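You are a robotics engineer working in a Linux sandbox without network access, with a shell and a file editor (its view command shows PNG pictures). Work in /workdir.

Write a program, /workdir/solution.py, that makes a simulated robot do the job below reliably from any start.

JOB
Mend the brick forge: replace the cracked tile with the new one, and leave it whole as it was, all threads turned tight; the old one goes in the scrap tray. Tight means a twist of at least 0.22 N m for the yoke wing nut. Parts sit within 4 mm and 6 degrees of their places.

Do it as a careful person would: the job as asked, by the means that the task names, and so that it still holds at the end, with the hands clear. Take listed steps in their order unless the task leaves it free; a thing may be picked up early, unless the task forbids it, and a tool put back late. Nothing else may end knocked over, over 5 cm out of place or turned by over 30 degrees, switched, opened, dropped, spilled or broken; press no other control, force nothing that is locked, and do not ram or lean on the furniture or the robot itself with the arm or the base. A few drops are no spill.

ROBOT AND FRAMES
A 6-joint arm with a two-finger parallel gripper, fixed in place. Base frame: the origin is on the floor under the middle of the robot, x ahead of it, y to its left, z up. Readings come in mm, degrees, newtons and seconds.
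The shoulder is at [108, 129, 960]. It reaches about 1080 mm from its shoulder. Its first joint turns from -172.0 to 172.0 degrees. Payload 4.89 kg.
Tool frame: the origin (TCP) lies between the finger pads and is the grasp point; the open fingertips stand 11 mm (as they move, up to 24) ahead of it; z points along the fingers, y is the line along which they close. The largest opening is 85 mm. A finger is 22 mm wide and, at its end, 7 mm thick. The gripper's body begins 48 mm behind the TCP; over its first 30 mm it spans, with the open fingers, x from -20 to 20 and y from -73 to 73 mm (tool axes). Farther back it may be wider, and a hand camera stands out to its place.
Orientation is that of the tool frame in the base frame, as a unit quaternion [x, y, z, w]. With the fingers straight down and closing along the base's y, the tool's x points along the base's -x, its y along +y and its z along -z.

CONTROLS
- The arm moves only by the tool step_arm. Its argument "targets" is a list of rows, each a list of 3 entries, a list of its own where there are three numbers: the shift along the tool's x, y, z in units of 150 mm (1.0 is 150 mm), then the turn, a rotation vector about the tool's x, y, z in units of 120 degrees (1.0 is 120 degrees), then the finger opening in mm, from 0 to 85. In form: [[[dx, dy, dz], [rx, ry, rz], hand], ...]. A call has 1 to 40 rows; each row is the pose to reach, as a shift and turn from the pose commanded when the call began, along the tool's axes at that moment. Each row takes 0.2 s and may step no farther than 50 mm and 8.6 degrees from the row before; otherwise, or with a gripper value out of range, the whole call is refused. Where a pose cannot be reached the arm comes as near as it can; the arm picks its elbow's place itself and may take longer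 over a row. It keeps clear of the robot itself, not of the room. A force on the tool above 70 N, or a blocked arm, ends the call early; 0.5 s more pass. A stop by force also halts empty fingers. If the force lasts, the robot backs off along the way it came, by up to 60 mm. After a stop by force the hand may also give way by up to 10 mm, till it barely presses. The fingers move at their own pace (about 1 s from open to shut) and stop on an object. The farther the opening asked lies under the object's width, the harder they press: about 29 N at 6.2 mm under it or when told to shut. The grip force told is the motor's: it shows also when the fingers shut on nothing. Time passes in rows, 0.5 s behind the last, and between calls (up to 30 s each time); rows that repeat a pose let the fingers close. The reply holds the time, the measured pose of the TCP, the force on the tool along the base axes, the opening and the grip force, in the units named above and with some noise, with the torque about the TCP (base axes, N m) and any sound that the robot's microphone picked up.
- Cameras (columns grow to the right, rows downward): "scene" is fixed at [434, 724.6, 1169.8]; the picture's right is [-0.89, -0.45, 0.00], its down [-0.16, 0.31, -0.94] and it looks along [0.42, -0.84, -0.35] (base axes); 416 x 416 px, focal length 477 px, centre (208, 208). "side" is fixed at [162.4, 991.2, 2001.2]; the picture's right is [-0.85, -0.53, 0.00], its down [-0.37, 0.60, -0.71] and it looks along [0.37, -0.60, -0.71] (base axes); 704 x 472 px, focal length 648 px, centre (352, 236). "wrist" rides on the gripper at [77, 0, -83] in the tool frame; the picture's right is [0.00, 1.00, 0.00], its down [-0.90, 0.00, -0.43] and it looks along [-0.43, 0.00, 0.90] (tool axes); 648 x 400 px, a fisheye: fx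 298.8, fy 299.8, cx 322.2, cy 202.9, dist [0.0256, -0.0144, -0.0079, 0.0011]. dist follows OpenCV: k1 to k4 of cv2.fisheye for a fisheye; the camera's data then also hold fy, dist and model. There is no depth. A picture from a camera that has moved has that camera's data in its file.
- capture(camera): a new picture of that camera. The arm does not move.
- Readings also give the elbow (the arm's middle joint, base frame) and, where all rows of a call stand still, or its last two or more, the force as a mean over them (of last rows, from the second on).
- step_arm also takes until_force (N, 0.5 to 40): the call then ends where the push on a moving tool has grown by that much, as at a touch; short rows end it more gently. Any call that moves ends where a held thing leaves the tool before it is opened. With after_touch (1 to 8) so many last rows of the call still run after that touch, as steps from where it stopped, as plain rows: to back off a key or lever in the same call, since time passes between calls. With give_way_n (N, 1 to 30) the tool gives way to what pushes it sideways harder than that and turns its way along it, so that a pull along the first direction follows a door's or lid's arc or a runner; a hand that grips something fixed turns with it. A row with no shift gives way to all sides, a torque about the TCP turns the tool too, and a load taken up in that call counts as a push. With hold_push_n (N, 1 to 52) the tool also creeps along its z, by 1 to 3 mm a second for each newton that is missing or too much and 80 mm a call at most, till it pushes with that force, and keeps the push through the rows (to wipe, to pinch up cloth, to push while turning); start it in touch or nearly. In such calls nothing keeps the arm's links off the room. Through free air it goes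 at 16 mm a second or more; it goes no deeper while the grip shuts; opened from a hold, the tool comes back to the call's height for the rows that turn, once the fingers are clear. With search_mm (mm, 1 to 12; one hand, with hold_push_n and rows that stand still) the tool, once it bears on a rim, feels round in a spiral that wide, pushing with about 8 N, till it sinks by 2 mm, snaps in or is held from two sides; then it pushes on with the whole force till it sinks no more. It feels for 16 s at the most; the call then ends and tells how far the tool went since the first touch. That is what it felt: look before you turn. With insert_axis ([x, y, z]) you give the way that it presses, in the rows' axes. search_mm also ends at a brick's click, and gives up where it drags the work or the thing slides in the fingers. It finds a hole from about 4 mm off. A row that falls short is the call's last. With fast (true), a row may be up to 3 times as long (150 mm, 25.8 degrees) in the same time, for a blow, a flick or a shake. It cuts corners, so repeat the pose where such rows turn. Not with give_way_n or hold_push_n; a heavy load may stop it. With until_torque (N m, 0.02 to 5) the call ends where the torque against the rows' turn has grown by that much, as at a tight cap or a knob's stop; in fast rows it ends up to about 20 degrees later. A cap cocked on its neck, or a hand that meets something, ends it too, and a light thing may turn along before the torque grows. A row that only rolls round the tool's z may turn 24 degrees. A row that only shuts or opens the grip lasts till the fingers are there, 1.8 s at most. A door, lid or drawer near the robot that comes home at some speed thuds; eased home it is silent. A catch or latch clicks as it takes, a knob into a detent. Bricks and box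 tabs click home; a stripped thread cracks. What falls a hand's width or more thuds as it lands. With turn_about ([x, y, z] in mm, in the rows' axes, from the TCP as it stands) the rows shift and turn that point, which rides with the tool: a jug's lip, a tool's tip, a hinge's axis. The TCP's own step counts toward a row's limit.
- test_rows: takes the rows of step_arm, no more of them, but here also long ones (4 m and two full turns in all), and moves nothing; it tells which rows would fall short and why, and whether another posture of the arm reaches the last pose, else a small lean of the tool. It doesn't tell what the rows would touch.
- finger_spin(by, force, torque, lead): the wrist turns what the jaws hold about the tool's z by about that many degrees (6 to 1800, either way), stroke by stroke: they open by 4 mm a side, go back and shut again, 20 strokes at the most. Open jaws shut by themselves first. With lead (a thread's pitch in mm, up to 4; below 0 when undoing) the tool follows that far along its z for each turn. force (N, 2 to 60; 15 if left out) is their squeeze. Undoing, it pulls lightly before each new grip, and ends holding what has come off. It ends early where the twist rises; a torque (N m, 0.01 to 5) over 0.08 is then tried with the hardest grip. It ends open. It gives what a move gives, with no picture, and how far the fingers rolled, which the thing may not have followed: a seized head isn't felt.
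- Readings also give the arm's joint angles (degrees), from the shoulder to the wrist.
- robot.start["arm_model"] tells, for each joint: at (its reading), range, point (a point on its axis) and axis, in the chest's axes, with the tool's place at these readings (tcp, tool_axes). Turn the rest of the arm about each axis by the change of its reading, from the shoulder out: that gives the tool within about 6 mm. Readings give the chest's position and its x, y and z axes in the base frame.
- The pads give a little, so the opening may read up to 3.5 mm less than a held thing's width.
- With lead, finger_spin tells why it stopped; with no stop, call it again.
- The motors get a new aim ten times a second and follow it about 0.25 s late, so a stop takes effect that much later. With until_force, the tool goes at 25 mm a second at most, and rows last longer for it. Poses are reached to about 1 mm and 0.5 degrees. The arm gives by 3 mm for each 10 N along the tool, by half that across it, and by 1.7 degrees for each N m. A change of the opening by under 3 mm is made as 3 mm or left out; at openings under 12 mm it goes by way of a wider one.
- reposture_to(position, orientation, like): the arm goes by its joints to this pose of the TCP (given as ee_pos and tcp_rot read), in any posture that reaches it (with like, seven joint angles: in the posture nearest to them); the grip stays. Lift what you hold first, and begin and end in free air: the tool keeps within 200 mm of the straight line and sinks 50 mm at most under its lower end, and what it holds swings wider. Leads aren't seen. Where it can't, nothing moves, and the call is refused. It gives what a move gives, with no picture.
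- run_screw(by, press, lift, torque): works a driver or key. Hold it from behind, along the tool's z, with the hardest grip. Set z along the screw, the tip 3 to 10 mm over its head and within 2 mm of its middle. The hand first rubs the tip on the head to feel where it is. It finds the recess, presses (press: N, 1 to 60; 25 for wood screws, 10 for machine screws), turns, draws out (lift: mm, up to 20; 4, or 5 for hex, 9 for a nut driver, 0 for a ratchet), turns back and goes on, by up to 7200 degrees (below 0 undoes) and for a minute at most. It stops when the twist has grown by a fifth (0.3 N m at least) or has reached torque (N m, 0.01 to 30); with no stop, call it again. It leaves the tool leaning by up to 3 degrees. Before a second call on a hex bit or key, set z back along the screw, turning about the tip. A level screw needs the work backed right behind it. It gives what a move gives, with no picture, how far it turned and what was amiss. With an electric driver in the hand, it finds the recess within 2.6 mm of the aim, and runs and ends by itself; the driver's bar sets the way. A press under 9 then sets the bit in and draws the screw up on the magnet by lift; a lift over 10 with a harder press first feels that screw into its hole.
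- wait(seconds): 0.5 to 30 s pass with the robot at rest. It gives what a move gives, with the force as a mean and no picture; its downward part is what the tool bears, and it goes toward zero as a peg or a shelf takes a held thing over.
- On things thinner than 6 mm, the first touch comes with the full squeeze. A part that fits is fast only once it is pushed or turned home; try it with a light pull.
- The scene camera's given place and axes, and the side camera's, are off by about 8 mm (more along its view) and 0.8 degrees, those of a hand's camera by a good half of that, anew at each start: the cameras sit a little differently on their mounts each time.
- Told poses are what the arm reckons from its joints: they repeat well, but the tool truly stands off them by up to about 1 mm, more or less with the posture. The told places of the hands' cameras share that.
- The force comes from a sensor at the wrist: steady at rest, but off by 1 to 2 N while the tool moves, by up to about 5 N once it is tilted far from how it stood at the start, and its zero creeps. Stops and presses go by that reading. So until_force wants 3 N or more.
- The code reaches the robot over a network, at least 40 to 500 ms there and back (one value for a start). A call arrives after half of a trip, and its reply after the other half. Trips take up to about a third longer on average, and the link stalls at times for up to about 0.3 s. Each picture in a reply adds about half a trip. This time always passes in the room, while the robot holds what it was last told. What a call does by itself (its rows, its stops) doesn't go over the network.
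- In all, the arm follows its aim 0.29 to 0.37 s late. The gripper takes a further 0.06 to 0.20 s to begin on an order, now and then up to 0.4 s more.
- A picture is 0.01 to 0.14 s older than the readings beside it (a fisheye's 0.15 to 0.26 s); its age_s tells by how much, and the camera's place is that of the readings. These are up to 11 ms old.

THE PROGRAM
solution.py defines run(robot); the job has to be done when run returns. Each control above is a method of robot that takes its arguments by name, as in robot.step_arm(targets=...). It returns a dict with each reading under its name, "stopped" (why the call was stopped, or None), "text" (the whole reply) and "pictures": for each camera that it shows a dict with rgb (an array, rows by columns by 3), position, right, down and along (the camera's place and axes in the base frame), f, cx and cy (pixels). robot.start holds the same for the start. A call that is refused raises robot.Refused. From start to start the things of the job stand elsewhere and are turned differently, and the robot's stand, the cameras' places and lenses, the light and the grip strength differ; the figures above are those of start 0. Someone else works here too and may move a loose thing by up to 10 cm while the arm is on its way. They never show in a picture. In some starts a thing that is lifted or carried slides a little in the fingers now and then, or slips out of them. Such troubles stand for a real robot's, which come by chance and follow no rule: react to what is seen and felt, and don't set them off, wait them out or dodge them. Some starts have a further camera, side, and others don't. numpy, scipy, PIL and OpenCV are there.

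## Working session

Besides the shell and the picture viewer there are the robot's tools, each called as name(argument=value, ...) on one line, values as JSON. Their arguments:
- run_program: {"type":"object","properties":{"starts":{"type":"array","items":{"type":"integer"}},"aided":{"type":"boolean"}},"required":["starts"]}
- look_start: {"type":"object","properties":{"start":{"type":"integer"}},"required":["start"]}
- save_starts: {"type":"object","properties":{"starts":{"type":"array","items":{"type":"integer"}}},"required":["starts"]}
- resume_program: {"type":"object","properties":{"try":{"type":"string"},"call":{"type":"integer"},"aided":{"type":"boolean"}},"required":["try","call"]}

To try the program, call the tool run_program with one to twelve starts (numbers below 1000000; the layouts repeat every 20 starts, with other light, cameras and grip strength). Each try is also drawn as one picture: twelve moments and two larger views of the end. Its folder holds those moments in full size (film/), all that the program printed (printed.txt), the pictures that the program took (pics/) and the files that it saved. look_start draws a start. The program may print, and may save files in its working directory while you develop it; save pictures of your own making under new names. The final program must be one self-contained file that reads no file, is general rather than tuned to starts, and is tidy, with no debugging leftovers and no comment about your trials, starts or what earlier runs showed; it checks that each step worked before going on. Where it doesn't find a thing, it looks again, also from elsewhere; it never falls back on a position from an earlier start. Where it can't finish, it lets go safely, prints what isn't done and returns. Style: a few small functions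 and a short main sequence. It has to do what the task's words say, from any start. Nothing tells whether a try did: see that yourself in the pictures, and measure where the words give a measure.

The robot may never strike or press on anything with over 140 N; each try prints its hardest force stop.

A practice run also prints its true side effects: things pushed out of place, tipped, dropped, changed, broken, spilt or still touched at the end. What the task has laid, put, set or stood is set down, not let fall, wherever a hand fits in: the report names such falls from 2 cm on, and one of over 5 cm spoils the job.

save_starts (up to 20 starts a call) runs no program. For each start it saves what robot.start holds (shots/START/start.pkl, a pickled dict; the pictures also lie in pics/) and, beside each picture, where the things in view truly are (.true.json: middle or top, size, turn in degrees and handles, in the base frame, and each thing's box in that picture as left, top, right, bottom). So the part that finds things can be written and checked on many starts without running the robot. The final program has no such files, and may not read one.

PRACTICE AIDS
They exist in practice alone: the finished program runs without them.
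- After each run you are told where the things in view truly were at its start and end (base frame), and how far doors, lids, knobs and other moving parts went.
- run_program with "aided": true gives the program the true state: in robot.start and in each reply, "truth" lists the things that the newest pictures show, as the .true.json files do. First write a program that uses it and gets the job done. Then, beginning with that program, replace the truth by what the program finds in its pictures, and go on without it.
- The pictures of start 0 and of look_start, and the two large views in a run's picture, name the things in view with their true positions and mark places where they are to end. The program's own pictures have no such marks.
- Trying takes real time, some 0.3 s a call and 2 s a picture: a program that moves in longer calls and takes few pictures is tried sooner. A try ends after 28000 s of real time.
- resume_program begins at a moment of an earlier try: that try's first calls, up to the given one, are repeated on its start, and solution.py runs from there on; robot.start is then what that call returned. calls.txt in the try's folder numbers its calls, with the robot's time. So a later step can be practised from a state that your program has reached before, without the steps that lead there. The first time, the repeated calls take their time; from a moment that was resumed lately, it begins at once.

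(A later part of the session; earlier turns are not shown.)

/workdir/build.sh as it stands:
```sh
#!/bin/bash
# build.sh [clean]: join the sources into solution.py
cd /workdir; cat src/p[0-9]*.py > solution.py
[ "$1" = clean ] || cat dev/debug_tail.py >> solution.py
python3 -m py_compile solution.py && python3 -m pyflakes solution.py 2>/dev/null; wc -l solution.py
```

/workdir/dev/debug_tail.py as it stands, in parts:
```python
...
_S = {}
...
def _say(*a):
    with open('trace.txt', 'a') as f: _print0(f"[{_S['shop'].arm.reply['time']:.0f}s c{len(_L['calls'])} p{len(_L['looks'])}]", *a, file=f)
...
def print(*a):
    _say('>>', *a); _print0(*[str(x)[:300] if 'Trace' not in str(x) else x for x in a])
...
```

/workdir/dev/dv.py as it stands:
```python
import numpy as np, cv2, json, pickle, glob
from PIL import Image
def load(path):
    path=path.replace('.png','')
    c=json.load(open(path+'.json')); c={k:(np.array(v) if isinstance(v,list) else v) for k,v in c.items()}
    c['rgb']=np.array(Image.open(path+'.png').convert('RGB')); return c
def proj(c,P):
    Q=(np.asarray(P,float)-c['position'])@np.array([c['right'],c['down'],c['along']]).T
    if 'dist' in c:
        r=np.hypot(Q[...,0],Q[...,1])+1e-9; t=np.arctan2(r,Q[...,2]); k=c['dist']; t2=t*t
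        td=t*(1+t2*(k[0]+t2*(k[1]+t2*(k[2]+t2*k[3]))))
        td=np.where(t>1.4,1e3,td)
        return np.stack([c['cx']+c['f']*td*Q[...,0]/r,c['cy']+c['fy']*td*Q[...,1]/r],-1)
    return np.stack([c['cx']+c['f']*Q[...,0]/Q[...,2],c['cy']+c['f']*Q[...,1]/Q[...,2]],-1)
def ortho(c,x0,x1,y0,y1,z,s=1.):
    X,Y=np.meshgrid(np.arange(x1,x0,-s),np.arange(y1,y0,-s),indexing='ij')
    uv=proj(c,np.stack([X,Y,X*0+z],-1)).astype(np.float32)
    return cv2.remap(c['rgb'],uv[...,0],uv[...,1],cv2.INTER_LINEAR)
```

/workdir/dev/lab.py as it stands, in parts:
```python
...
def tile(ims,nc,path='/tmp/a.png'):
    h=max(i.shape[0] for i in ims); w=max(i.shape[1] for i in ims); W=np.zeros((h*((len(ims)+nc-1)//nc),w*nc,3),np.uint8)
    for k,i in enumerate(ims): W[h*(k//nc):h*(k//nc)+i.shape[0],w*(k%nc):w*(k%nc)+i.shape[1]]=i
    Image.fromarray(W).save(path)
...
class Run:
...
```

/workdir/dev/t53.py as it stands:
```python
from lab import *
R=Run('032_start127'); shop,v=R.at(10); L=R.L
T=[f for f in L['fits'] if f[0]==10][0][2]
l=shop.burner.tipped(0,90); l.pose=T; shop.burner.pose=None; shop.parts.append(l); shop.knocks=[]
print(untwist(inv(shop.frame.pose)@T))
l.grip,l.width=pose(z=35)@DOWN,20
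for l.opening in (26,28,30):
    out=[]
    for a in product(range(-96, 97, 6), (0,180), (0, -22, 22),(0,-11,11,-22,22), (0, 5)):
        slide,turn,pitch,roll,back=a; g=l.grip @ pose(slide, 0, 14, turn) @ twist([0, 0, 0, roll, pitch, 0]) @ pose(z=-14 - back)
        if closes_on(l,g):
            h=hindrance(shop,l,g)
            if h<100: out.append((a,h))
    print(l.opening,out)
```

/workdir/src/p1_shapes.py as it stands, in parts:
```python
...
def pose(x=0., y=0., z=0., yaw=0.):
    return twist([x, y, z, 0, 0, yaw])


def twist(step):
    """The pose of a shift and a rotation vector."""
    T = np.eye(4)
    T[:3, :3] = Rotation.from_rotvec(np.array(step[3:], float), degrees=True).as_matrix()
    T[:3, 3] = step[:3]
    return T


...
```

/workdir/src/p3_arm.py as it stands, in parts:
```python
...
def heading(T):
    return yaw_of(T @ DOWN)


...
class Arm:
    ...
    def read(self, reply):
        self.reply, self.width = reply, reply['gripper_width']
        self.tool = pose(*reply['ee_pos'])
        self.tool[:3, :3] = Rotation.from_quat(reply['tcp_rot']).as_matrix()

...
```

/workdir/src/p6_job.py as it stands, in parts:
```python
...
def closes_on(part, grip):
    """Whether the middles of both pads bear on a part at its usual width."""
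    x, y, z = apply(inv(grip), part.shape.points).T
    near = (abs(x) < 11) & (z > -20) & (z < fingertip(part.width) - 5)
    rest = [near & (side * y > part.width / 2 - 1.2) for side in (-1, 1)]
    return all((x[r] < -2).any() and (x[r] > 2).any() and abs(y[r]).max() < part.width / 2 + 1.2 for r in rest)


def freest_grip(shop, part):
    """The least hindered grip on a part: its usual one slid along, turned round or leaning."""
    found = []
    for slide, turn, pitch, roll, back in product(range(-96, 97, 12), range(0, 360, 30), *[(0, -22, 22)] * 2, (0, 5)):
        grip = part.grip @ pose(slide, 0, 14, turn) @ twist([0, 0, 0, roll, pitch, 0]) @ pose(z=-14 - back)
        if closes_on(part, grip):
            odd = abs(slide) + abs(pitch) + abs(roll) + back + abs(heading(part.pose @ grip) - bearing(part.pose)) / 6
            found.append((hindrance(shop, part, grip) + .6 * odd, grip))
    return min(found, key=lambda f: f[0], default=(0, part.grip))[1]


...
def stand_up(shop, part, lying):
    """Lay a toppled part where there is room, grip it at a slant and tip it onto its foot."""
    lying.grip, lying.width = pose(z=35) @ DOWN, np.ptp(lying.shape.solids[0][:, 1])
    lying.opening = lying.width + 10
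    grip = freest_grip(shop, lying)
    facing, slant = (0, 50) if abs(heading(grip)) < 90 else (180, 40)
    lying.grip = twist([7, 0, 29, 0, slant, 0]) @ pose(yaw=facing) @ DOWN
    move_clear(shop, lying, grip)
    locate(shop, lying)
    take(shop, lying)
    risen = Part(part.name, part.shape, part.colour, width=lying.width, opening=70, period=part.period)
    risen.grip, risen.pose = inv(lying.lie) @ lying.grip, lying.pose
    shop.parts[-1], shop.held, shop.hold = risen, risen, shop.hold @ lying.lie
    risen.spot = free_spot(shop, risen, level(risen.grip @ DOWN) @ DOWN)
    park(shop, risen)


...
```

```bash
cd /workdir; python3 - <<'E'
p='src/p6_job.py'; s=open(p).read()
s=s.replace('''    found = []
    for slide, turn, pitch, roll, back in product(range(-96, 97, 12), range(0, 360, 30), *[(0, -22, 22)] * 2, (0, 5)):
''','''    found, leans = [], product((0, -22, 22), (0, -22, 22, -38, 38))
    for slide, turn, (pitch, roll), back in product(range(-96, 97, 12), range(0, 360, 30), leans, (0, 4.5)):
''')
s=s.replace("lying.opening = lying.width + 10","lying.opening = lying.width + 7")
open(p,'w').write(s)
E
cd dev; sed -i 's/(0,-11,11,-22,22), (0, 5)/(0,-22,22,-38,38), (0, 4.5)/; s/range(-96, 97, 6)/range(-96,97,12)/; s/(26,28,30)/(27,)/; s/if h<100/if h<200/' t53.py; python3 t53.py
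cat > inject3.py <<'E'


# ---- forced other grips (development only)
_hin3, _fg3 = hindrance, freest_grip
def hindrance(shop, part, grip):
    return 100 if part.name in FORCE and part.pose is not None and part.name not in _S.setdefault('forced', []) and not _S.get('choosing') else _hin3(shop, part, grip)
def freest_grip(shop, part):
    _S.setdefault('forced', []).append(part.name)
    opts = []
    for slide, turn, pitch, roll, back in FORCE.get(part.name, []):
        for s, t, p, r in product((1, -1), (1, -1), (1, -1), (1, -1)):
            g = part.grip @ pose(s * slide, 0, 14, t * turn) @ twist([0, 0, 0, r * roll, p * pitch, 0]) @ pose(z=-14 - back)
            if closes_on(part, g) and _hin3(shop, part, g) < 100: opts.append(((s * slide, t * turn, p * pitch, r * roll, back), g))
        if opts: break
    if not opts: return _fg3(shop, part)
    a, g = opts[np.random.default_rng().integers(len(opts))]; _say('FORCED', part.name, a); return g
E
python3 resume.py 020_start100 -1 | sed -n 9,20p
```

```text
[  25.57 -113.7    -1.2    -4.71    0.22 -175.17]
27 [((48, 180, 0, -22, 4.5), np.float64(100.0)), ((48, 180, 22, -22, 4.5), np.float64(100.5)), ((60, 180, 0, -22, 4.5), np.float64(100.0)), ((60, 180, -22, -22, 4.5), np.float64(100.0)), ((60, 180, 22, 0, 0), np.float64(128.0)), ((60, 180, 22, 0, 4.5), np.float64(128.0)), ((60, 180, 22, -22, 4.5), np.float64(108.0)), ((72, 180, 0, -22, 4.5), np.float64(100.0)), ((72, 180, -22, -22, 4.5), np.float64(100.0)), ((72, 180, 22, 0, 0), np.float64(140.5)), ((72, 180, 22, 0, 4.5), np.float64(140.5)), ((72, 180, 22, -22, 4.5), np.float64(116.0))]
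8 (272, 'cracked tile', 'remove')
9 (295, 'new tile', 'install')
10 (316, 'left wall', 'install')
11 (337, 'right wall', 'install')
12 (358, 'back brick', 'install')
13 (379, 'roof', 'install')
14 (400, 'yoke', 'install')
15 (421, 'left wing nut', 'install')
16 (492, 'right wing nut', 'install')
17 (566, 'yoke', 'clamp')
18 (670, 'burner', 'install')
```

```bash
cd /workdir/dev; python3 resume.py 020_start100 9; cat inject3.py >> ../solution.py; cat >> ../solution.py <<'E'
FORCE = {'new tile': [(60,180,22,0,4.5),(60,0,22,0,4.5)], 'left wall': [(84,180,0,0,0),(84,0,0,0,0)], 'right wall': [(36,0,22,0,0),(36,180,22,0,0)],
 'back brick': [(12,180,22,0,0),(12,0,22,0,0)], 'roof': [(0,90,22,0,0)], 'yoke': [(48,180,22,0,4.5),(48,0,22,0,4.5)], 'left wing nut': [(0,150,22,0,4.5),(0,30,22,0,4.5)],
 'right wing nut': [(0,180,0,0,0),(0,0,22,0,4.5)], 'burner': [(0,120,0,0,0)]}
E
python3 -m py_compile ../solution.py
```

```text
1353 solution.py
resume 020_start100 call 294 new tile install
```

resume_program(try="020_start100", call=294)

```text
start 100: the program ran to its end; ended at 1698 s after 628 calls; force stops 0; side effects: none; picture: runs/033_start100/film.png
truly, at the start (base frame, mm): brick forge frame middle [807.0, 39.0, 818.0], turned -67.0 degrees; new tile middle [720.0, 271.0, 750.0], turned -66.0 degrees; stepped wall brick middle [838.0, 10.0, 806.0], turned -67.0 degrees; stepped wall brick middle [807.0, 82.0, 806.0], turned 113.0 degrees; roof brick middle [823.0, 46.0, 876.0], turned -67.0 degrees; clamp yoke middle [823.0, 46.0, 879.0], turned -67.0 degrees; gas burner tube middle [823.0, 46.0, 935.0], turned -67.0 degrees; yoke wing nut middle [791.0, 120.0, 886.0], turned -67.0 degrees; yoke wing nut middle [854.0, -28.0, 886.0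], turned -67.0 degrees; cracked tile middle [823.0, 46.0, 776.0], turned -67.0 degrees; scrap tray top [810.0, -185.0, 744.0], turned -90.0 degrees; door middle [49.0, -546.0, 999.0], turned to 0.0 degrees (shut 0.0, open 100.0)
truly, at the end (base frame, mm): brick forge frame middle [805.0, 39.0, 818.0], turned -67.0 degrees; new tile middle [821.0, 46.0, 776.0], turned -67.0 degrees; stepped wall brick middle [836.0, 9.0, 806.0], turned -67.0 degrees; stepped wall brick middle [806.0, 82.0, 806.0], turned 113.0 degrees; roof brick middle [822.0, 46.0, 876.0], turned -68.0 degrees; clamp yoke middle [823.0, 47.0, 879.0], turned -67.0 degrees; gas burner tube middle [821.0, 45.0, 935.0], turned -67.0 degrees; yoke wing nut middle [791.0, 120.0, 886.0], turned -168.0 degrees; yoke wing nut middle [852.0, -28.0, 886.0], turned 14.0 degrees; cracked tile middle [810.0, -187.0, 754.0], turned -90.0 degrees; scrap tray top [810.0, -185.0, 744.0], turned -90.0 degrees
truly, parts that move: door turns from 0 (shut) to 100 (open) degrees: 0 at the start, 0 to 0 on the way, 0 at the end
Trying again: the arm was stopped on its way.
Trying again: the right wing nut binds.
The wing nuts hold 0.39 and 0.35 N m.
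The forge is mended.
```

```bash
cd /workdir; grep -E "FORCED|GRIP|hover|lower|>>|!!|NO" runs/033_start100/trace.txt | sed -E 's/\[([0-9]+\. ?)[0-9. ]*\] hold/[\1] hold/' | cut -c1-230 | head -70
```

```text
[600s c297 p1] FORCED new tile (-60, 0, 22, 0, 4.5)
[613s c307 p3] hover new tile [97.] hold[-1.9 -0.1  1.2 -0.  -0.5  0.4]
[622s c310 p3]   lower -1.0 off[-0.2  0.3 -1.1  0.2] F[-0.1  0.8 -3.6]
[646s c328 p7] hover new tile [97.] hold[-0.6 -0.   0.5  0.   0.2  0.1]
[650s c331 p7]   lower -0.3 off[-0.1  0.  -0.3 -0.1] F[ 0.8  0.1 -2.7]
[661s c339 p9] FORCED left wall (-84, 180, 0, 0, 0)
[679s c349 p11] hover left wall [95.] hold[-2.9  0.   0.9  0.3  0.3 -0.5]
[687s c352 p11]   lower -0.6 off[ 0.3  0.4 -0.5 -0. ] F[ 0.4  0.3 -2.9]
[716s c370 p15] hover left wall [93.] hold[-1.5 -0.3  1.2 -0.5  1.   0.2]
[720s c373 p15]   lower -0.2 off[ 0.9 -0.7 -0.1 -0.2] F[ 0.7  0.9 -3.2]
[731s c381 p17] FORCED right wall (36, 0, 22, 0, 0)
[745s c391 p19] hover right wall [100.] hold[-0.6 -0.3 -0.3 -0.1  0.8  0. ]
[753s c394 p19]   lower 0.3 off[ 0.4  0.   0.3 -0.4] F[ 1.6  0.7 -3.2]
[779s c412 p23] hover right wall [96.] hold[-0.7 -0.1  0.6 -0.1  0.4 -0.3]
[784s c415 p23]   lower 0.4 off[0.1 0.6 0.3 0. ] F[ 0.5  0.3 -3.2]
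[793s c423 p25] FORCED back brick (-12, 0, -22, 0, 0)
[811s c433 p27] hover back brick [100.] hold[-1.4 -0.2  0.1  0.   0.6 -0.5]
[819s c436 p27]   lower 0.7 off[-0.2 -0.4  0.7 -0.1] F[-1.  -0.3  0. ]
[842s c454 p31] hover back brick [99.] hold[-1.1 -0.2  0.2 -0.3  1.2 -0.5]
[849s c457 p31]   lower 0.2 off[-0.9  0.1  0.2  0.2] F[0.2 0.8 0.6]
[859s c465 p33] FORCED roof (0, 90, 22, 0, 0)
[863s c468 p33] !! None | time: 863.0 ee_pos: [921.2, 289.7, 900.6] tcp_rot: [0.129, 0.992, 0.009, 0.002] contact_force: [0.7, 0.4, -1.5] ft_torque: [-0.04, 0.1, -0.04] gripper_width: 36.7 grip_force: 0.0 joint angles: [9.9, 75.5,
[863s c468 p33] >> Trying again: the arm was stopped on its way.
[883s c482 p36] hover roof [93.] hold[-1.2 -0.1  0.7 -0.1 -0.1 -0.1]
[887s c485 p36]   lower 0.1 off[-0.4 -0.   0.1 -0. ] F[ 0.4  0.3 -3.3]
[896s c493 p38] FORCED yoke (48, 0, 22, 0, 4.5)
[910s c503 p40] hover yoke [93.] hold[-0.5 -0.2  0.5  0.   0.8  0.1]
[918s c506 p40]   lower -0.4 off[ 0.3 -0.2 -0.4 -0.1] F[-0.5  0.8 -4.1]
[943s c524 p44] hover yoke [88. ] hold[-0.7 -0.  -0.5  0.2  0.   0. ]
[949s c527 p44]   lower 0.2 off[-0.2  0.1  0.2  0.2] F[-0.1  0.6 -2.7]
[961s c535 p46] GRIP left wing nut [ 0.  0.  0.  0.  0. 30.] 0.0 0.0
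[976s c545 p48] hover left wing nut [47. ] hold[  0.5  -0.2  -0.7   0.    0.1 -17.7]
[985s c548 p48]   lower 0.4 off[0.1 0.6 0.4 0.1] F[-0.2  0.4 -0.5]
[1012s c566 p52] hover left wing nut [82. ] hold[ 0.1 -0.3 -0.1  0.1  0.  -0.1]
[1017s c569 p52]   lower -0.1 off[ 0.2  1.  -0.1 -0.1] F[0.8 0.3 0.1]
[1149s c627 p54] FORCED right wing nut (0, 0, 22, 0, 4.5)
[1165s c637 p56] hover right wing nut [79. ] hold[ 0.4 -0.3  0.4  0.1  0.1 -0.6]
[1173s c640 p56]   lower 0.1 off[ 0.2  0.1  0.1 -0. ] F[-1.3  0.5 -1.5]
[1200s c658 p60] hover right wing nut [65. ] hold[-3.  -0.6  6.   0.2 -6.3 -2.7]
[1208s c663 p60]   lower 7.4 off[ 0.1  0.   7.4 -0.1] F[ 0.7  0.2 -0.5]
[1231s c670 p60] >> Trying again: the right wing nut binds.
[1238s c676 p61] GRIP right wing nut [   0.    0.   -0.   -0.   -0. -150.] 500.0 0.0
[1248s c680 p62] see right wing nut NO nut:0.46 nut:0.51 nut:0.39 nut:0.23 nut:0.61 nut:0.50 nut:0.23 moved[0. 0. 0. 0.]
[1263s c686 p63] hover right wing nut [39. ] hold[-6.1  1.   3.1 -0.3  6.3  1.5]
[1274s c691 p63]   lower 7.2 off[ 0.3  0.5  7.2 -0.2] F[0.8 0.4 0.2]
[1302s c709 p67] hover right wing nut [73. ] hold[-0.2 -0.2 -0.8  0.  -0.2 21. ]
[1307s c712 p67]   lower -0.2 off[ 0.2  1.1 -0.2 -0. ] F[ 1.7 -1.6 -0.5]
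[1615s c878 p74] >> The wing nuts hold 0.39 and 0.35 N m.
[1620s c881 p75] FORCED burner (0, -120, 0, 0, 0)
[1643s c891 p77] hover burner [79. ] hold[-1.  -0.2 -0.2  0.  -0.2 -0. ]
[1651s c894 p77]   lower -0.1 off[ 0.5  0.2 -0.1  0.3] F[-0.8  0.3 -2.7]
[1681s c912 p81] hover burner [77. ] hold[-0.1 -0.1  1.  -0.2 -0.2  0. ]
[1688s c915 p81]   lower -1.1 off[ 1.  -0.8 -1.1  0.2] F[-0.3  0.9 -3.5]
[1693s c920 p82] >> The forge is mended.
```

```bash
cd /workdir; awk '/\[1173s/{f=1} f' runs/033_start100/trace.txt | sed -E 's/\[([0-9]+\. ?)[0-9. ]*\] hold/[\1] hold/' | cut -c1-200 | head -18; cd dev; python3 - <<'E'
from lab import *
R=Run('033_start100'); ims=[]
for p in (56,59,60,61,62,63):
    im=np.array(Image.open(R.fs[p-1]).convert('RGB'))[140:340,220:430]; im=cv2.resize(im,None,fx=2,fy=2,interpolation=cv2.INTER_CUBIC); cv2.putText(im,f'p{p}',(4,14),0,.5,(255,255,0),1); ims.append(im)
tile(ims,3)
for i,c in enumerate(R.L['calls'][650:676],651):
    if c[0]=='move': print(i,c[1],c[2],c[4][:3,3].round(1),round(heading(c[4])),c[5],c[6],c[7][2],(c[8] or '')[:40])
E
```

```text
[1173s c640 p56]   lower 0.1 off[ 0.2  0.1  0.1 -0. ] F[-1.3  0.5 -1.5]
[1179s c645 p57] see right wing nut nut:0.84 nut:0.45 nut:0.29 nut:0.34 nut:0.84 moved[-0.  -0.3 -0.  -1.7]
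[1182s c648 p58] see right wing nut nut:0.94 moved[ 0.2  0.1  0.  -0.9]
[1186s c652 p59] see right wing nut nut:0.80 nut:0.79 nut:0.42 nut:0.79 nut:0.41 moved[-0.1  0.2  0.  -0. ]
[1200s c658 p60] hover right wing nut [65. ] hold[-3.  -0.6  6.   0.2 -6.3 -2.7]
[1200s c658 p60]   frame:0.89[-0.8  2.1  0.   0.2]
[1208s c663 p60]   lower 7.4 off[ 0.1  0.   7.4 -0.1] F[ 0.7  0.2 -0.5]
[1231s c670 p60] >> Trying again: the right wing nut binds.
[1238s c676 p61] see right wing nut frame:0.45 yoke:0.78 yoke:0.77 yoke:0.77 frame:0.48 nut:0.64 nut:0.69 nut:0.32 nut:0.58 nut:0.64 nut:0.42 nut:0.61 moved[ 0.7  9.7 -0.  55.3]
[1238s c676 p61] GRIP right wing nut [   0.    0.   -0.   -0.   -0. -150.] 500.0 0.0
[1248s c680 p62] see right wing nut NO nut:0.46 nut:0.51 nut:0.39 nut:0.23 nut:0.61 nut:0.50 nut:0.23 moved[0. 0. 0. 0.]
[1263s c686 p63] hover right wing nut [39. ] hold[-6.1  1.   3.1 -0.3  6.3  1.5]
[1274s c691 p63]   lower 7.2 off[ 0.3  0.5  7.2 -0.2] F[0.8 0.4 0.2]
[1279s c696 p64] see right wing nut nut:0.79 nut:0.42 nut:0.58 nut:0.36 nut:0.81 nut:0.41 nut:0.45 moved[-0.3 -3.5  0.  -5.8]
[1286s c699 p65] see right wing nut nut:0.92 moved[0.7 1.3 0.  1. ]
[1290s c703 p66] see right wing nut nut:0.91 moved[ 0.2  0.1  0.  -0.1]
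[1302s c709 p67] hover right wing nut [73. ] hold[-0.2 -0.2 -0.8  0.  -0.2 21. ]
[1302s c709 p67]   frame:0.86[-0.2 -1.   0.  -0.7]
651 6 {} [647.   69.7 815.2] 58 22.7 [-0.4, 0.4, -0.1] -0.03 
653 11 {'until_force': 8} [646.9  70.2 766.4] 58 22.7 [-0.2, 0.4, -0.2] -0.05 
654 2 {} [646.5  69.7 766.5] 57 16.9 [1.0, 1.5, 2.2] -0.04 
655 3 {'until_force': 18} [647.3  69.4 774. ] 57 16.9 [-0.3, 0.1, -0.8] -0.04 
656 11 {} [646.8  69.1 949.6] 57 16.9 [0.1, 0.3, -1.3] -0.04 
657 20 {} [855.2 -27.6 941.2] -66 16.9 [0.0, 0.4, -0.5] -0.04 
659 3 {} [853.  -23.8 934.4] -69 16.9 [0.1, 0.0, -0.5] -0.04 
660 8 {'until_force': 6} [853.1 -23.6 923. ] -69 16.9 [-0.1, -0.3, 0.7] -0.02 stopped in row 5: the force on the tool 
661 3 {} [853.  -23.6 923. ] -69 16.9 [0.2, -0.2, 0.2] -0.02 
662 5 {'until_force': 6} [853.  -23.6 922.7] -69 16.9 [0.6, 0.4, -0.1] 0.0 stopped in row 3: the force on the tool 
663 3 {} [853.1 -23.6 922.8] -69 16.9 [0.7, 0.2, -0.5] 0.0 
664 5 {'hold_push_n': 8, 'search_mm': 4} [850.5 -17.5 916.7] -69 16.9 [0.3, 0.7, 1.0] -0.02 stopped in row 5: it sank and bears agai
665 6 {'until_torque': 0.25} [852.5 -16.1 916.9] -100 16.9 [6.3, 3.0, -0.9] 0.04 
666 13 {} [850.7 -19.9 934.6] 82 22.7 [-0.5, 0.6, -0.6] -0.04 
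667 7 {'until_force': 8} [851.1 -20.1 908.6] 82 22.7 [-0.4, 0.4, -0.3] -0.04 
668 2 {} [851.1 -19.9 908.7] 82 17.6 [-0.4, 1.0, -0.3] -0.04 
669 10 {'until_torque': 0.25} [852.1 -20.2 910. ] 69 17.3 [0.8, 0.3, 2.3] -0.04 stopped in row 3: the torque grew by the
670 3 {} [852.4 -20.8 912.6] 69 13.3 [2.2, -0.8, 5.7] -0.03 
671 2 {} [852.4 -20.8 912.7] 69 22.7 [-0.1, 0.7, -1.0] -0.05 
672 3 {} [850.8 -20.  945.1] 69 22.7 [-0.4, 0.5, -1.0] -0.05 
673 3 {} [851.2 -19.6 975.1] 69 22.7 [0.1, 0.6, -1.3] -0.04 
674 1 {} [851.2 -19.6 975.1] 69 22.7 [0.3, 0.5, -1.4] -0.04 
675 6 {} [ 858.7    4.1 1014. ] 69 22.7 [-0.2, 0.1, -1.2] -0.03 
```

View /tmp/a.png

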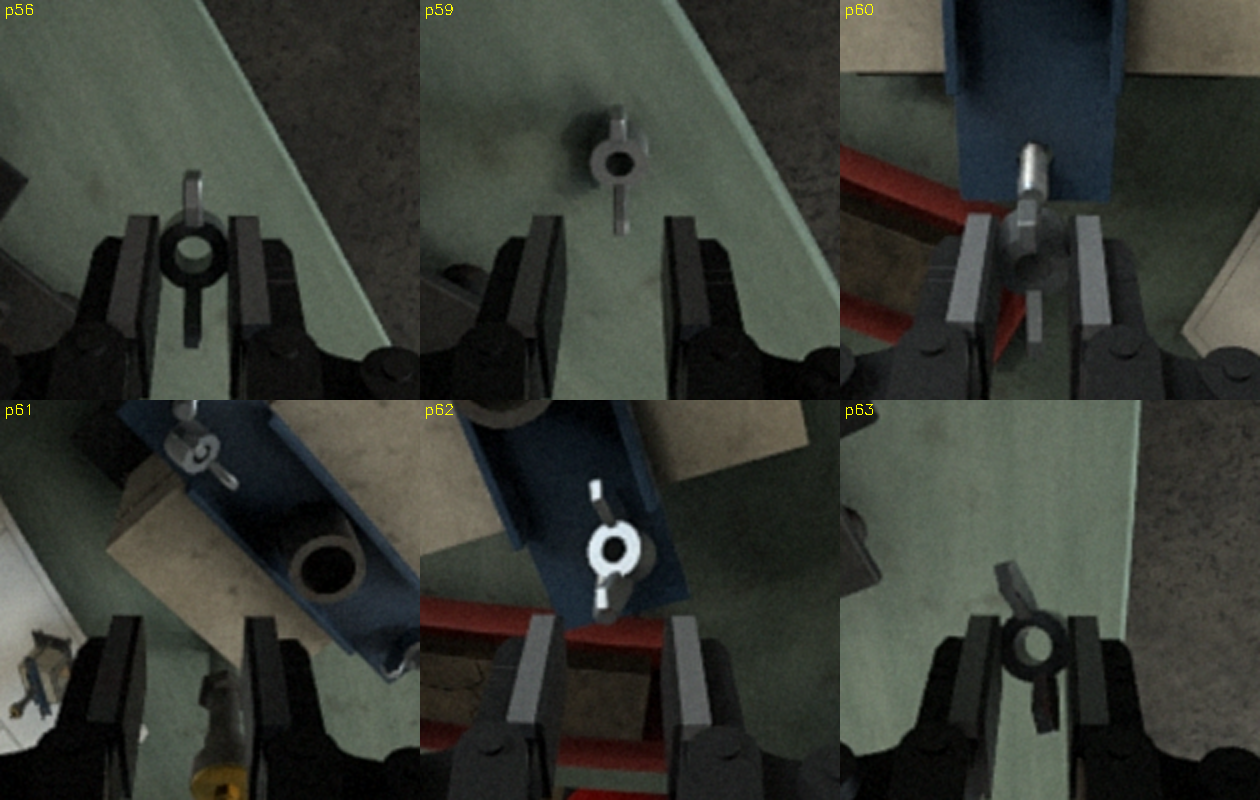

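```bash
cd /workdir; python3 - <<'E'
import glob,re,numpy as np
n=0; S=[]
for f in sorted(glob.glob('runs/01[6-9]_*/trace.txt')+glob.glob('runs/0[23]*/trace.txt')):
    L=open(f).read().split('\n')
    for i,l in enumerate(L):
        m=re.match(r'\[(\d+)s c\d+ p(\d+)\] hover ([a-z ]+) \[(.*?)\] hold\[(.*?)\]',l)
        if not m: continue
        sc=np.array(m.group(4).split(),float); h=np.array(m.group(5).split(),float)
        nut='nut' in m.group(3); n+=nut
        if nut and len(sc): S.append(sc[:3].max())
        if (abs(h[0])>1.6 and nut) or abs(h[4])>3.5 or (nut and abs(h[2])>2.5):
            nxt=[x for x in L[i+1:i+4] if 'lower' in x][:1]
            print(f.split('/')[1][:12],'p'+m.group(2),m.group(3)[-8:],len(sc),sc[:3].max(),sc[3:-9].max(initial=0),sc[-9:].max(),h,(nxt or [''])[0].split(']')[1][:12] if nxt else '')
print(n,np.percentile(S,[1,5,10,25,50]))
E
```

```text
016_start1 p14 wing nut 6 84.0 0.0 84.0 [ 1.7 -0.4 -0.6 -0.3 -3.3 -2.1]    lower 0.7
016_start11 p26 ght wall 2 74.0 0.0 74.0 [0.  0.  4.5 0.8 4.1 0.7]    lower 0.2
016_start18 p14 wing nut 6 87.0 0.0 87.0 [-1.3 -0.   2.9  0.8 -5.2 -2.7]    lower -2.
016_start7 p57 ck brick 2 96.0 0.0 96.0 [-1.2  0.3  2.8  0.2 -3.7 -0.1]    lower 2.5
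016_start7 p58 ck brick 2 95.0 0.0 95.0 [-1.2  0.3  2.7  0.2 -3.8  0. ]    lower 61.
016_start7 p59 ck brick 2 95.0 0.0 95.0 [-1.2  0.3  2.7  0.1 -3.8 -0.1]    lower 2.4
016_start7 p64 ck brick 2 96.0 0.0 96.0 [-0.7  0.3  2.4  0.2 -3.7  0. ]    lower 62.
016_start7 p65 ck brick 2 96.0 0.0 96.0 [-0.6  0.3  2.9  0.2 -4.2  0.2]    lower 2.7
016_start7 p66 ck brick 2 95.0 0.0 95.0 [-0.5  0.3  2.9  0.2 -4.3  0.2]    lower 2.5
016_start8 p53 wing nut 6 86.0 0.0 86.0 [ 2.2 -0.2  2.8 -0.7 -1.2 -0.4]    lower 3.2
016_start9 p54 wing nut 6 81.0 0.0 81.0 [ 1.9 -0.4 -2.4  0.1 -0.3 -1.5]    lower 1.8
017_start15 p11 wing nut 33 40.0 66.0 73.0 [-0.   0.   4.5 -0.2 -0.1  2.8]    lower 1.0
017_start15 p57 wing nut 33 46.0 75.0 79.0 [ 1.1  0.1  3.5 -0.   0.  -1.2]    lower 0.8
017_start19 p43 ght wall 17 74.0 59.0 90.0 [-2.5  0.2  2.5  0.   5.4  0.3]    lower -0.
017_start23 p56 wing nut 33 51.0 62.0 61.0 [-0.1  0.8  7.9 -0.2 -0.   3. ]    lower 9.3
018_start46 p11 wing nut 33 52.0 76.0 73.0 [0.3 0.1 4.  0.1 0.  1.3]    lower -0.
018_start46 p60 wing nut 33 51.0 80.0 81.0 [ 0.4  0.1  4.6  0.1 -0.1 -0.7]    lower -0.
018_start46 p64 wing nut 33 65.0 65.0 66.0 [ 2.4 -0.5  1.1  0.2  0.4 -1.1]    lower 16.
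018_start48 p64 wing nut 33 84.0 88.0 89.0 [ 2.2  0.2  0.6  0.1 -0.  -1.6]    lower 16.
018_start49 p61 wing nut 33 57.0 67.0 66.0 [-0.2 -0.1 11.   0.  -0.3 -0.4]    lower -10
018_start51 p26 ght wall 17 65.0 53.0 97.0 [-3.5 -0.1  4.6 -0.1  7.7  0.3]    lower -2.
019_start60 p43 eft wall 17 66.0 45.0 100.0 [-1.6 -0.1 -6.9  0.1  4.8  0.4]    lower -1.
019_start72 p29 eft wall 17 72.0 65.0 97.0 [-2.4 -0.5  2.4  0.2  4.9 -0. ]    lower -0.
019_start72 p43 eft wall 17 70.0 61.0 100.0 [-2.1 -0.3 -6.5 -0.1  5.5  0.3]    lower -1.
020_start110 p43 eft wall 17 53.0 65.0 100.0 [-2.2 -0.8  3.3  0.1  6.5  0.2]    lower -1.
020_start111 p26 ght wall 17 88.0 73.0 93.0 [-1.9  0.2  1.5 -0.2  3.8 -0.2]    lower 0.8
024_start18 p20 burner 17 29.0 30.0 65.0 [ -1.3  -0.3   6.3  -0.  -10.9  -0.1]    lower -5.
024_start18 p24 burner 17 55.0 33.0 70.0 [-2.8 -0.2 -2.9  0.1 -4.4 -0. ]    lower 3.4
028_start14 p24 burner 17 66.0 63.0 84.0 [ 1.5 -0.2  6.1  0.   6.7  0. ]    lower -0.
028_start9 p24 burner 17 59.0 46.0 73.0 [-0.2 -0.1 -4.3  0.  -4.7 -0. ]    lower 3.8
033_start100 p60 wing nut 33 65.0 67.0 86.0 [-3.  -0.6  6.   0.2 -6.3 -2.7]    lower 7.4
033_start100 p63 wing nut 33 47.0 54.0 65.0 [-6.1  1.   3.1 -0.3  6.3  1.5]    lower 7.2
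249 [46.48 56.4  64.   72.   79.  ]
```

```bash
cd /workdir; ls; cat build.sh; wc -l src/*; cat src/p1*
```

```text
__pycache__
build.sh
dev
lst.py
pics
runs
shots
solution.py
src
start0
#!/bin/bash
# build.sh [clean]: join the sources into solution.py
cd /workdir; cat src/p[0-9]*.py > solution.py
[ "$1" = clean ] || cat dev/debug_tail.py >> solution.py
python3 -m py_compile solution.py && python3 -m pyflakes solution.py 2>/dev/null; wc -l solution.py
  197 src/p1_shapes.py
  247 src/p2_view.py
   90 src/p3_arm.py
   72 src/p4_bench.py
  138 src/p5_shop.py
  528 src/p6_job.py
 1272 total
"""Mend the brick forge: strip it down, swap the cracked tile and build it up again."""
from contextlib import suppress
from functools import cache
from itertools import product

import cv2
import numpy as np
from scipy.spatial import ConvexHull
from scipy.spatial.transform import Rotation


# ---------------------------------------------------------------- poses (4 x 4, mm and degrees)

def pose(x=0., y=0., z=0., yaw=0.):
    return twist([x, y, z, 0, 0, yaw])


def twist(step):
    """The pose of a shift and a rotation vector."""
    T = np.eye(4)
    T[:3, :3] = Rotation.from_rotvec(np.array(step[3:], float), degrees=True).as_matrix()
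    T[:3, 3] = step[:3]
    return T


def untwist(T):
    return np.r_[T[:3, 3], Rotation.from_matrix(T[:3, :3]).as_rotvec(degrees=True)]


def apply(T, points):
    return np.asarray(points, float) @ T[:3, :3].T + T[:3, 3]


def raised(T, height):
    return pose(z=height) @ T


def yaw_of(T):
    return np.degrees(np.arctan2(T[1, 0] - T[0, 1], T[0, 0] + T[1, 1]))


def tilt_of(T):
    return np.degrees(np.arccos(np.clip(T[2, 2], -1, 1)))


def level(T, z=None):
    return pose(*T[:2, 3], T[2, 3] if z is None else z, yaw_of(T))


def gap(a, b):
    return np.linalg.norm(a[:2, 3] - b[:2, 3])


def wrap(angle, period=360):
    return (angle + period / 2) % period - period / 2


inv = np.linalg.inv
DOWN = np.diag([-1., 1., -1., 1.])      # fingers down, closing along y, camera towards -x


# ---------------------------------------------------------------- shapes of the parts

def box(xs, ys, zs):
    return np.array([[x, y, z] for x in xs for y in ys for z in zs], float)


def ring(radius, z, y=0., sides=24):
    a = np.arange(sides) * 2 * np.pi / sides
    return np.c_[radius * np.cos(a), y + radius * np.sin(a), np.full(sides, z)]


def tube(radius, zs, y=0., sides=24):
    return np.vstack([ring(radius, z, y, sides) for z in zs])


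class Shape:
    """Convex solids and drawn rims, sampled along their edges."""

    def __init__(self, solids, rims=(), spacing=4.):
        self.solids, self.rims = solids, rims
        hulls = [ConvexHull(s) for s in solids]
        self.planes = [np.unique(h.equations.round(6), axis=0) for h in hulls]
        edges = [(*h.points[np.delete(h.simplices[i], k)], h.equations[i, :3], h.equations[j, :3])
                 for h in hulls for (i, k), j in np.ndenumerate(h.neighbors)
                 if i < j and h.equations[i, :3] @ h.equations[j, :3] < .9999]
        edges += [(a, b, (0, 0, 1), (0, 0, 1)) for rim in rims for a, b in zip(rim, np.roll(rim, 1, 0))]
        rows = []
        for a, b, n1, n2 in edges:
            length = np.linalg.norm(b - a)
            count = max(1, round(length / spacing))
            rows += [(a + (b - a) * (k + .5) / count, (b - a) / length, n1, n2) for k in range(count)]
        p, _, n1, n2 = np.moveaxis(np.array(rows), 1, 0)
        seam = self.holds(p + .3 * n1 - .1 * n2) | self.holds(p + .3 * n2 - .1 * n1)
        self.points, self.tangents, self.n1, self.n2 = np.moveaxis(np.array(rows)[~seam], 1, 0)
        self.corners = np.vstack(solids)
        self.radius = np.hypot(*self.corners[:, :2].T).max()
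        self.height = self.corners[:, 2].max()

    def holds(self, points, grow=0):
        return np.any([(points @ e[:, :3].T + e[:, 3]).max(1) < grow for e in self.planes], 0)

    def hides(self, points, eye, grow):
        """Which points the shape, grown by a margin, hides from the eye."""
        hidden = np.zeros(len(points), bool)
        for e in self.planes:
            speed = (eye - points) @ e[:, :3].T + 1e-9
            cross = -(points @ e[:, :3].T + e[:, 3] - grow) / speed
            hidden |= np.where(speed < 0, cross, 0).max(1) < np.where(speed > 0, cross, 1).min(1)
        return hidden


def fingertip(opening):
    """How far the fingertips stand ahead of the TCP."""
    return np.sqrt(57.1 ** 2 - (opening / 2 - 4.9) ** 2) - 32


@cache
def hand_shape(opening, whole=True):
    """The gripper in the tool frame; the whole hand includes the wrist and the camera."""
    half, tip = opening / 2, fingertip(opening)
    pad = box((-11, 11), (half, half + 7), (tip - 38, tip))
    finger = np.vstack([box((-8, 8), (half + 1, half + 11), [tip - 5]),
                        box((-14, 14), (half + 1, half + 16), [tip - 32])])
    links = np.vstack([box((-14, 14), (half + 3, half + 16), [tip - 32]), box((-14, 14), [half + 33], [tip - 43]),
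                       box((-20, 20), (half + 3, half + 14), [tip - 55]), box((-20, 20), (12, 70), [-80])])
    solids = [s * (1, side, 1) for s in (pad, finger, links) for side in (-1, 1)]
    solids.append(box((-30, 30), (-45, 45), (-90, -62)))
    if whole:
        solids += [tube(45, (-280, -75), sides=12), box((35, 100), (-25, 25), (-110, -66))]
    return Shape(solids, spacing=12)


PAD_SIDES = Shape([box((10.9, 11), (43.9 * s, 49 * s), (-27.1, 7.1)) for s in (-1, 1)], spacing=2)
WING = np.array([[x, y, z] for x in (-2, 2)
                 for y, z in [(7, 1), (14.5, 7), (19.5, 15), (19.5, 20), (17, 22), (12, 18), (7, 12)]])
TILE = Shape([box((-75, 75), (-29, 29), (0, 20))])
NUT = Shape([tube(8.5, (0, 12)), WING, WING * (1, -1, 1)], [ring(4.1, 12, sides=16)], spacing=1.5)
BACK = Shape([box((-14, 14), (-22.5, 22.5), (0, 58.8))], spacing=2.5)
ROOF = Shape([box((-75, 75), (-55, 55), (0, 24)), tube(15.3, (24, 60.4))], [ring(11, 60.4)])
TRAY = Shape([box((-98.5, 98.5), (-53.5, 53.5), (0, 30))])
YOKE = Shape([box((-22.8, 22.8), (-95, 95), (0, 5)), *[box((20 * s, 22.8 * s), (-55, 55), (0, 18)) for s in (-1, 1)]],
             [ring(5.5, 5, -80, 12), ring(5.5, 5, 80, 12), ring(16.5, 5)])
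FRAME = Shape([box((-89.4, 89.4), (-94.7, 94.7), (21.3, 25.8)), box((-124.4, -81.3), (-40, 40), (42.5, 44.7)),
               tube(4, (25.8, 155.4), -80, 12), tube(4, (25.8, 155.4), 80, 12)])
STEM = Shape([tube(20, (140, 142)), np.vstack([ring(10, 104), tube(21, (124, 140))]),
              np.vstack([ring(8.5, 0), tube(10, (4, 104))]), tube(3.8, (142, 162.5), sides=6)])
COLLAR = Shape([tube(18.3, (52, 60), sides=6)], spacing=1)
BURNER = Shape(STEM.solids + COLLAR.solids, spacing=3)


def wall_shape(side):
    return Shape([box((-75, 75), (-16, 16), (21.5, 80)), box((-75, 75), (-9 * side, 16 * side), (0, 21.5))])


# Log ratios red/green and blue/green beyond the bench's, their tolerance, and the range of relative brightness.
GREEN, GREY, DARK = (0, 0, .06, .15, 3), (.08, .11, .08, .1, 4), (.11, .04, .08, .1, .8)
CREAM, TAN, BROWN = (.15, -.01, .07, .6, 4), (.32, -.25, .12, .6, 4), (.22, -.09, .09, .25, 1.1)
BLUE, RED, BRASS = (-.14, .32, .16, .1, 2), (.94, -.02, .35, .05, 2), (.29, -.68, .25, .2, 3)
STAINED, STEEL = (.04, -.06, .045, .15, 1.1), (.12, .05, .08, .2, 1.7)


class Part:
    """A thing of the job. Its origin is the middle of its foot; its first solid bears its colour."""

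    def __init__(self, name, shape, colour, seat=None, entry=0, grip=None, width=0, opening=0, period=180):
        self.name, self.shape, self.colour, self.period = name, shape, colour, period
        self.seat, self.entry = seat, entry                  # its pose in the forge; how deep it goes in
        self.grip = None if grip is None else grip @ DOWN    # the tool's pose in its own frame
        self.width, self.opening = width, opening            # of the fingers, holding it and before
        self.pose = self.spot = None                         # where it is; its spot on the bench
        self.seated = False
        self.play = np.r_[np.ones(5), 1 if period > 6 else .001]     # a round part's outline does not tell its turn

    def tipped(self, spin, tip):
        """This part spun and then tipped towards x, as a part of its own. Its lie is the upright part's pose in it."""
        lie = twist([0, 0, 0, 0, tip, 0]) @ pose(yaw=spin)
        corners = apply(lie, self.shape.corners)
        lie[:3, 3] = -corners.min(0) - np.ptp(corners, axis=0) * (.5, .5, 0)
        solids = sorted(self.shape.solids, key=lambda solid: -np.ptp(solid, axis=0).max())
        shape = Shape([apply(lie, solid).round(9) for solid in solids], spacing=3)
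        other = Part(self.name, shape, STEEL if self.colour is BRASS else self.colour, period=360)
        other.lie, other.play[3:] = lie, abs(lie[:3, :3]) @ self.play[3:]
        return other


def forge_parts():
    """The loose parts in building order. The forge's x runs from its mouth to its back."""
    return [Part('cracked tile', TILE, BROWN, pose(0, 0, 26), 20, pose(z=25), 58, 68),
            Part('left wall', wall_shape(1), CREAM, pose(-.4, 39.7, 26), 20, pose(-30, 0, 76), 32, 46, 360),
            Part('right wall', wall_shape(-1), CREAM, pose(-.4, -39.7, 26), 20, pose(-30, 0, 76), 32, 46, 360),
            Part('back brick', BACK, CREAM, pose(60.5, 0, 46), 60, pose(0, 0, 58, 90), 28, 44),
            Part('roof', ROOF, CREAM, pose(0, 0, 106), 0, pose(z=56), 30, 50),
            Part('yoke', YOKE, BLUE, pose(0, 0, 130), 36, pose(0, 0, 25, 90), 46, 62),
            Part('left wing nut', NUT, GREY, pose(0, 80, 135), 21, pose(0, 0, 26, 90), 16.5, 32),
            Part('right wing nut', NUT, GREY, pose(0, -80, 135), 21, pose(0, 0, 26, 90), 16.5, 32),
            Part('burner', BURNER, BRASS, pose(0, 0, 114), 52, pose(z=131), 42, 70, 6)]
```

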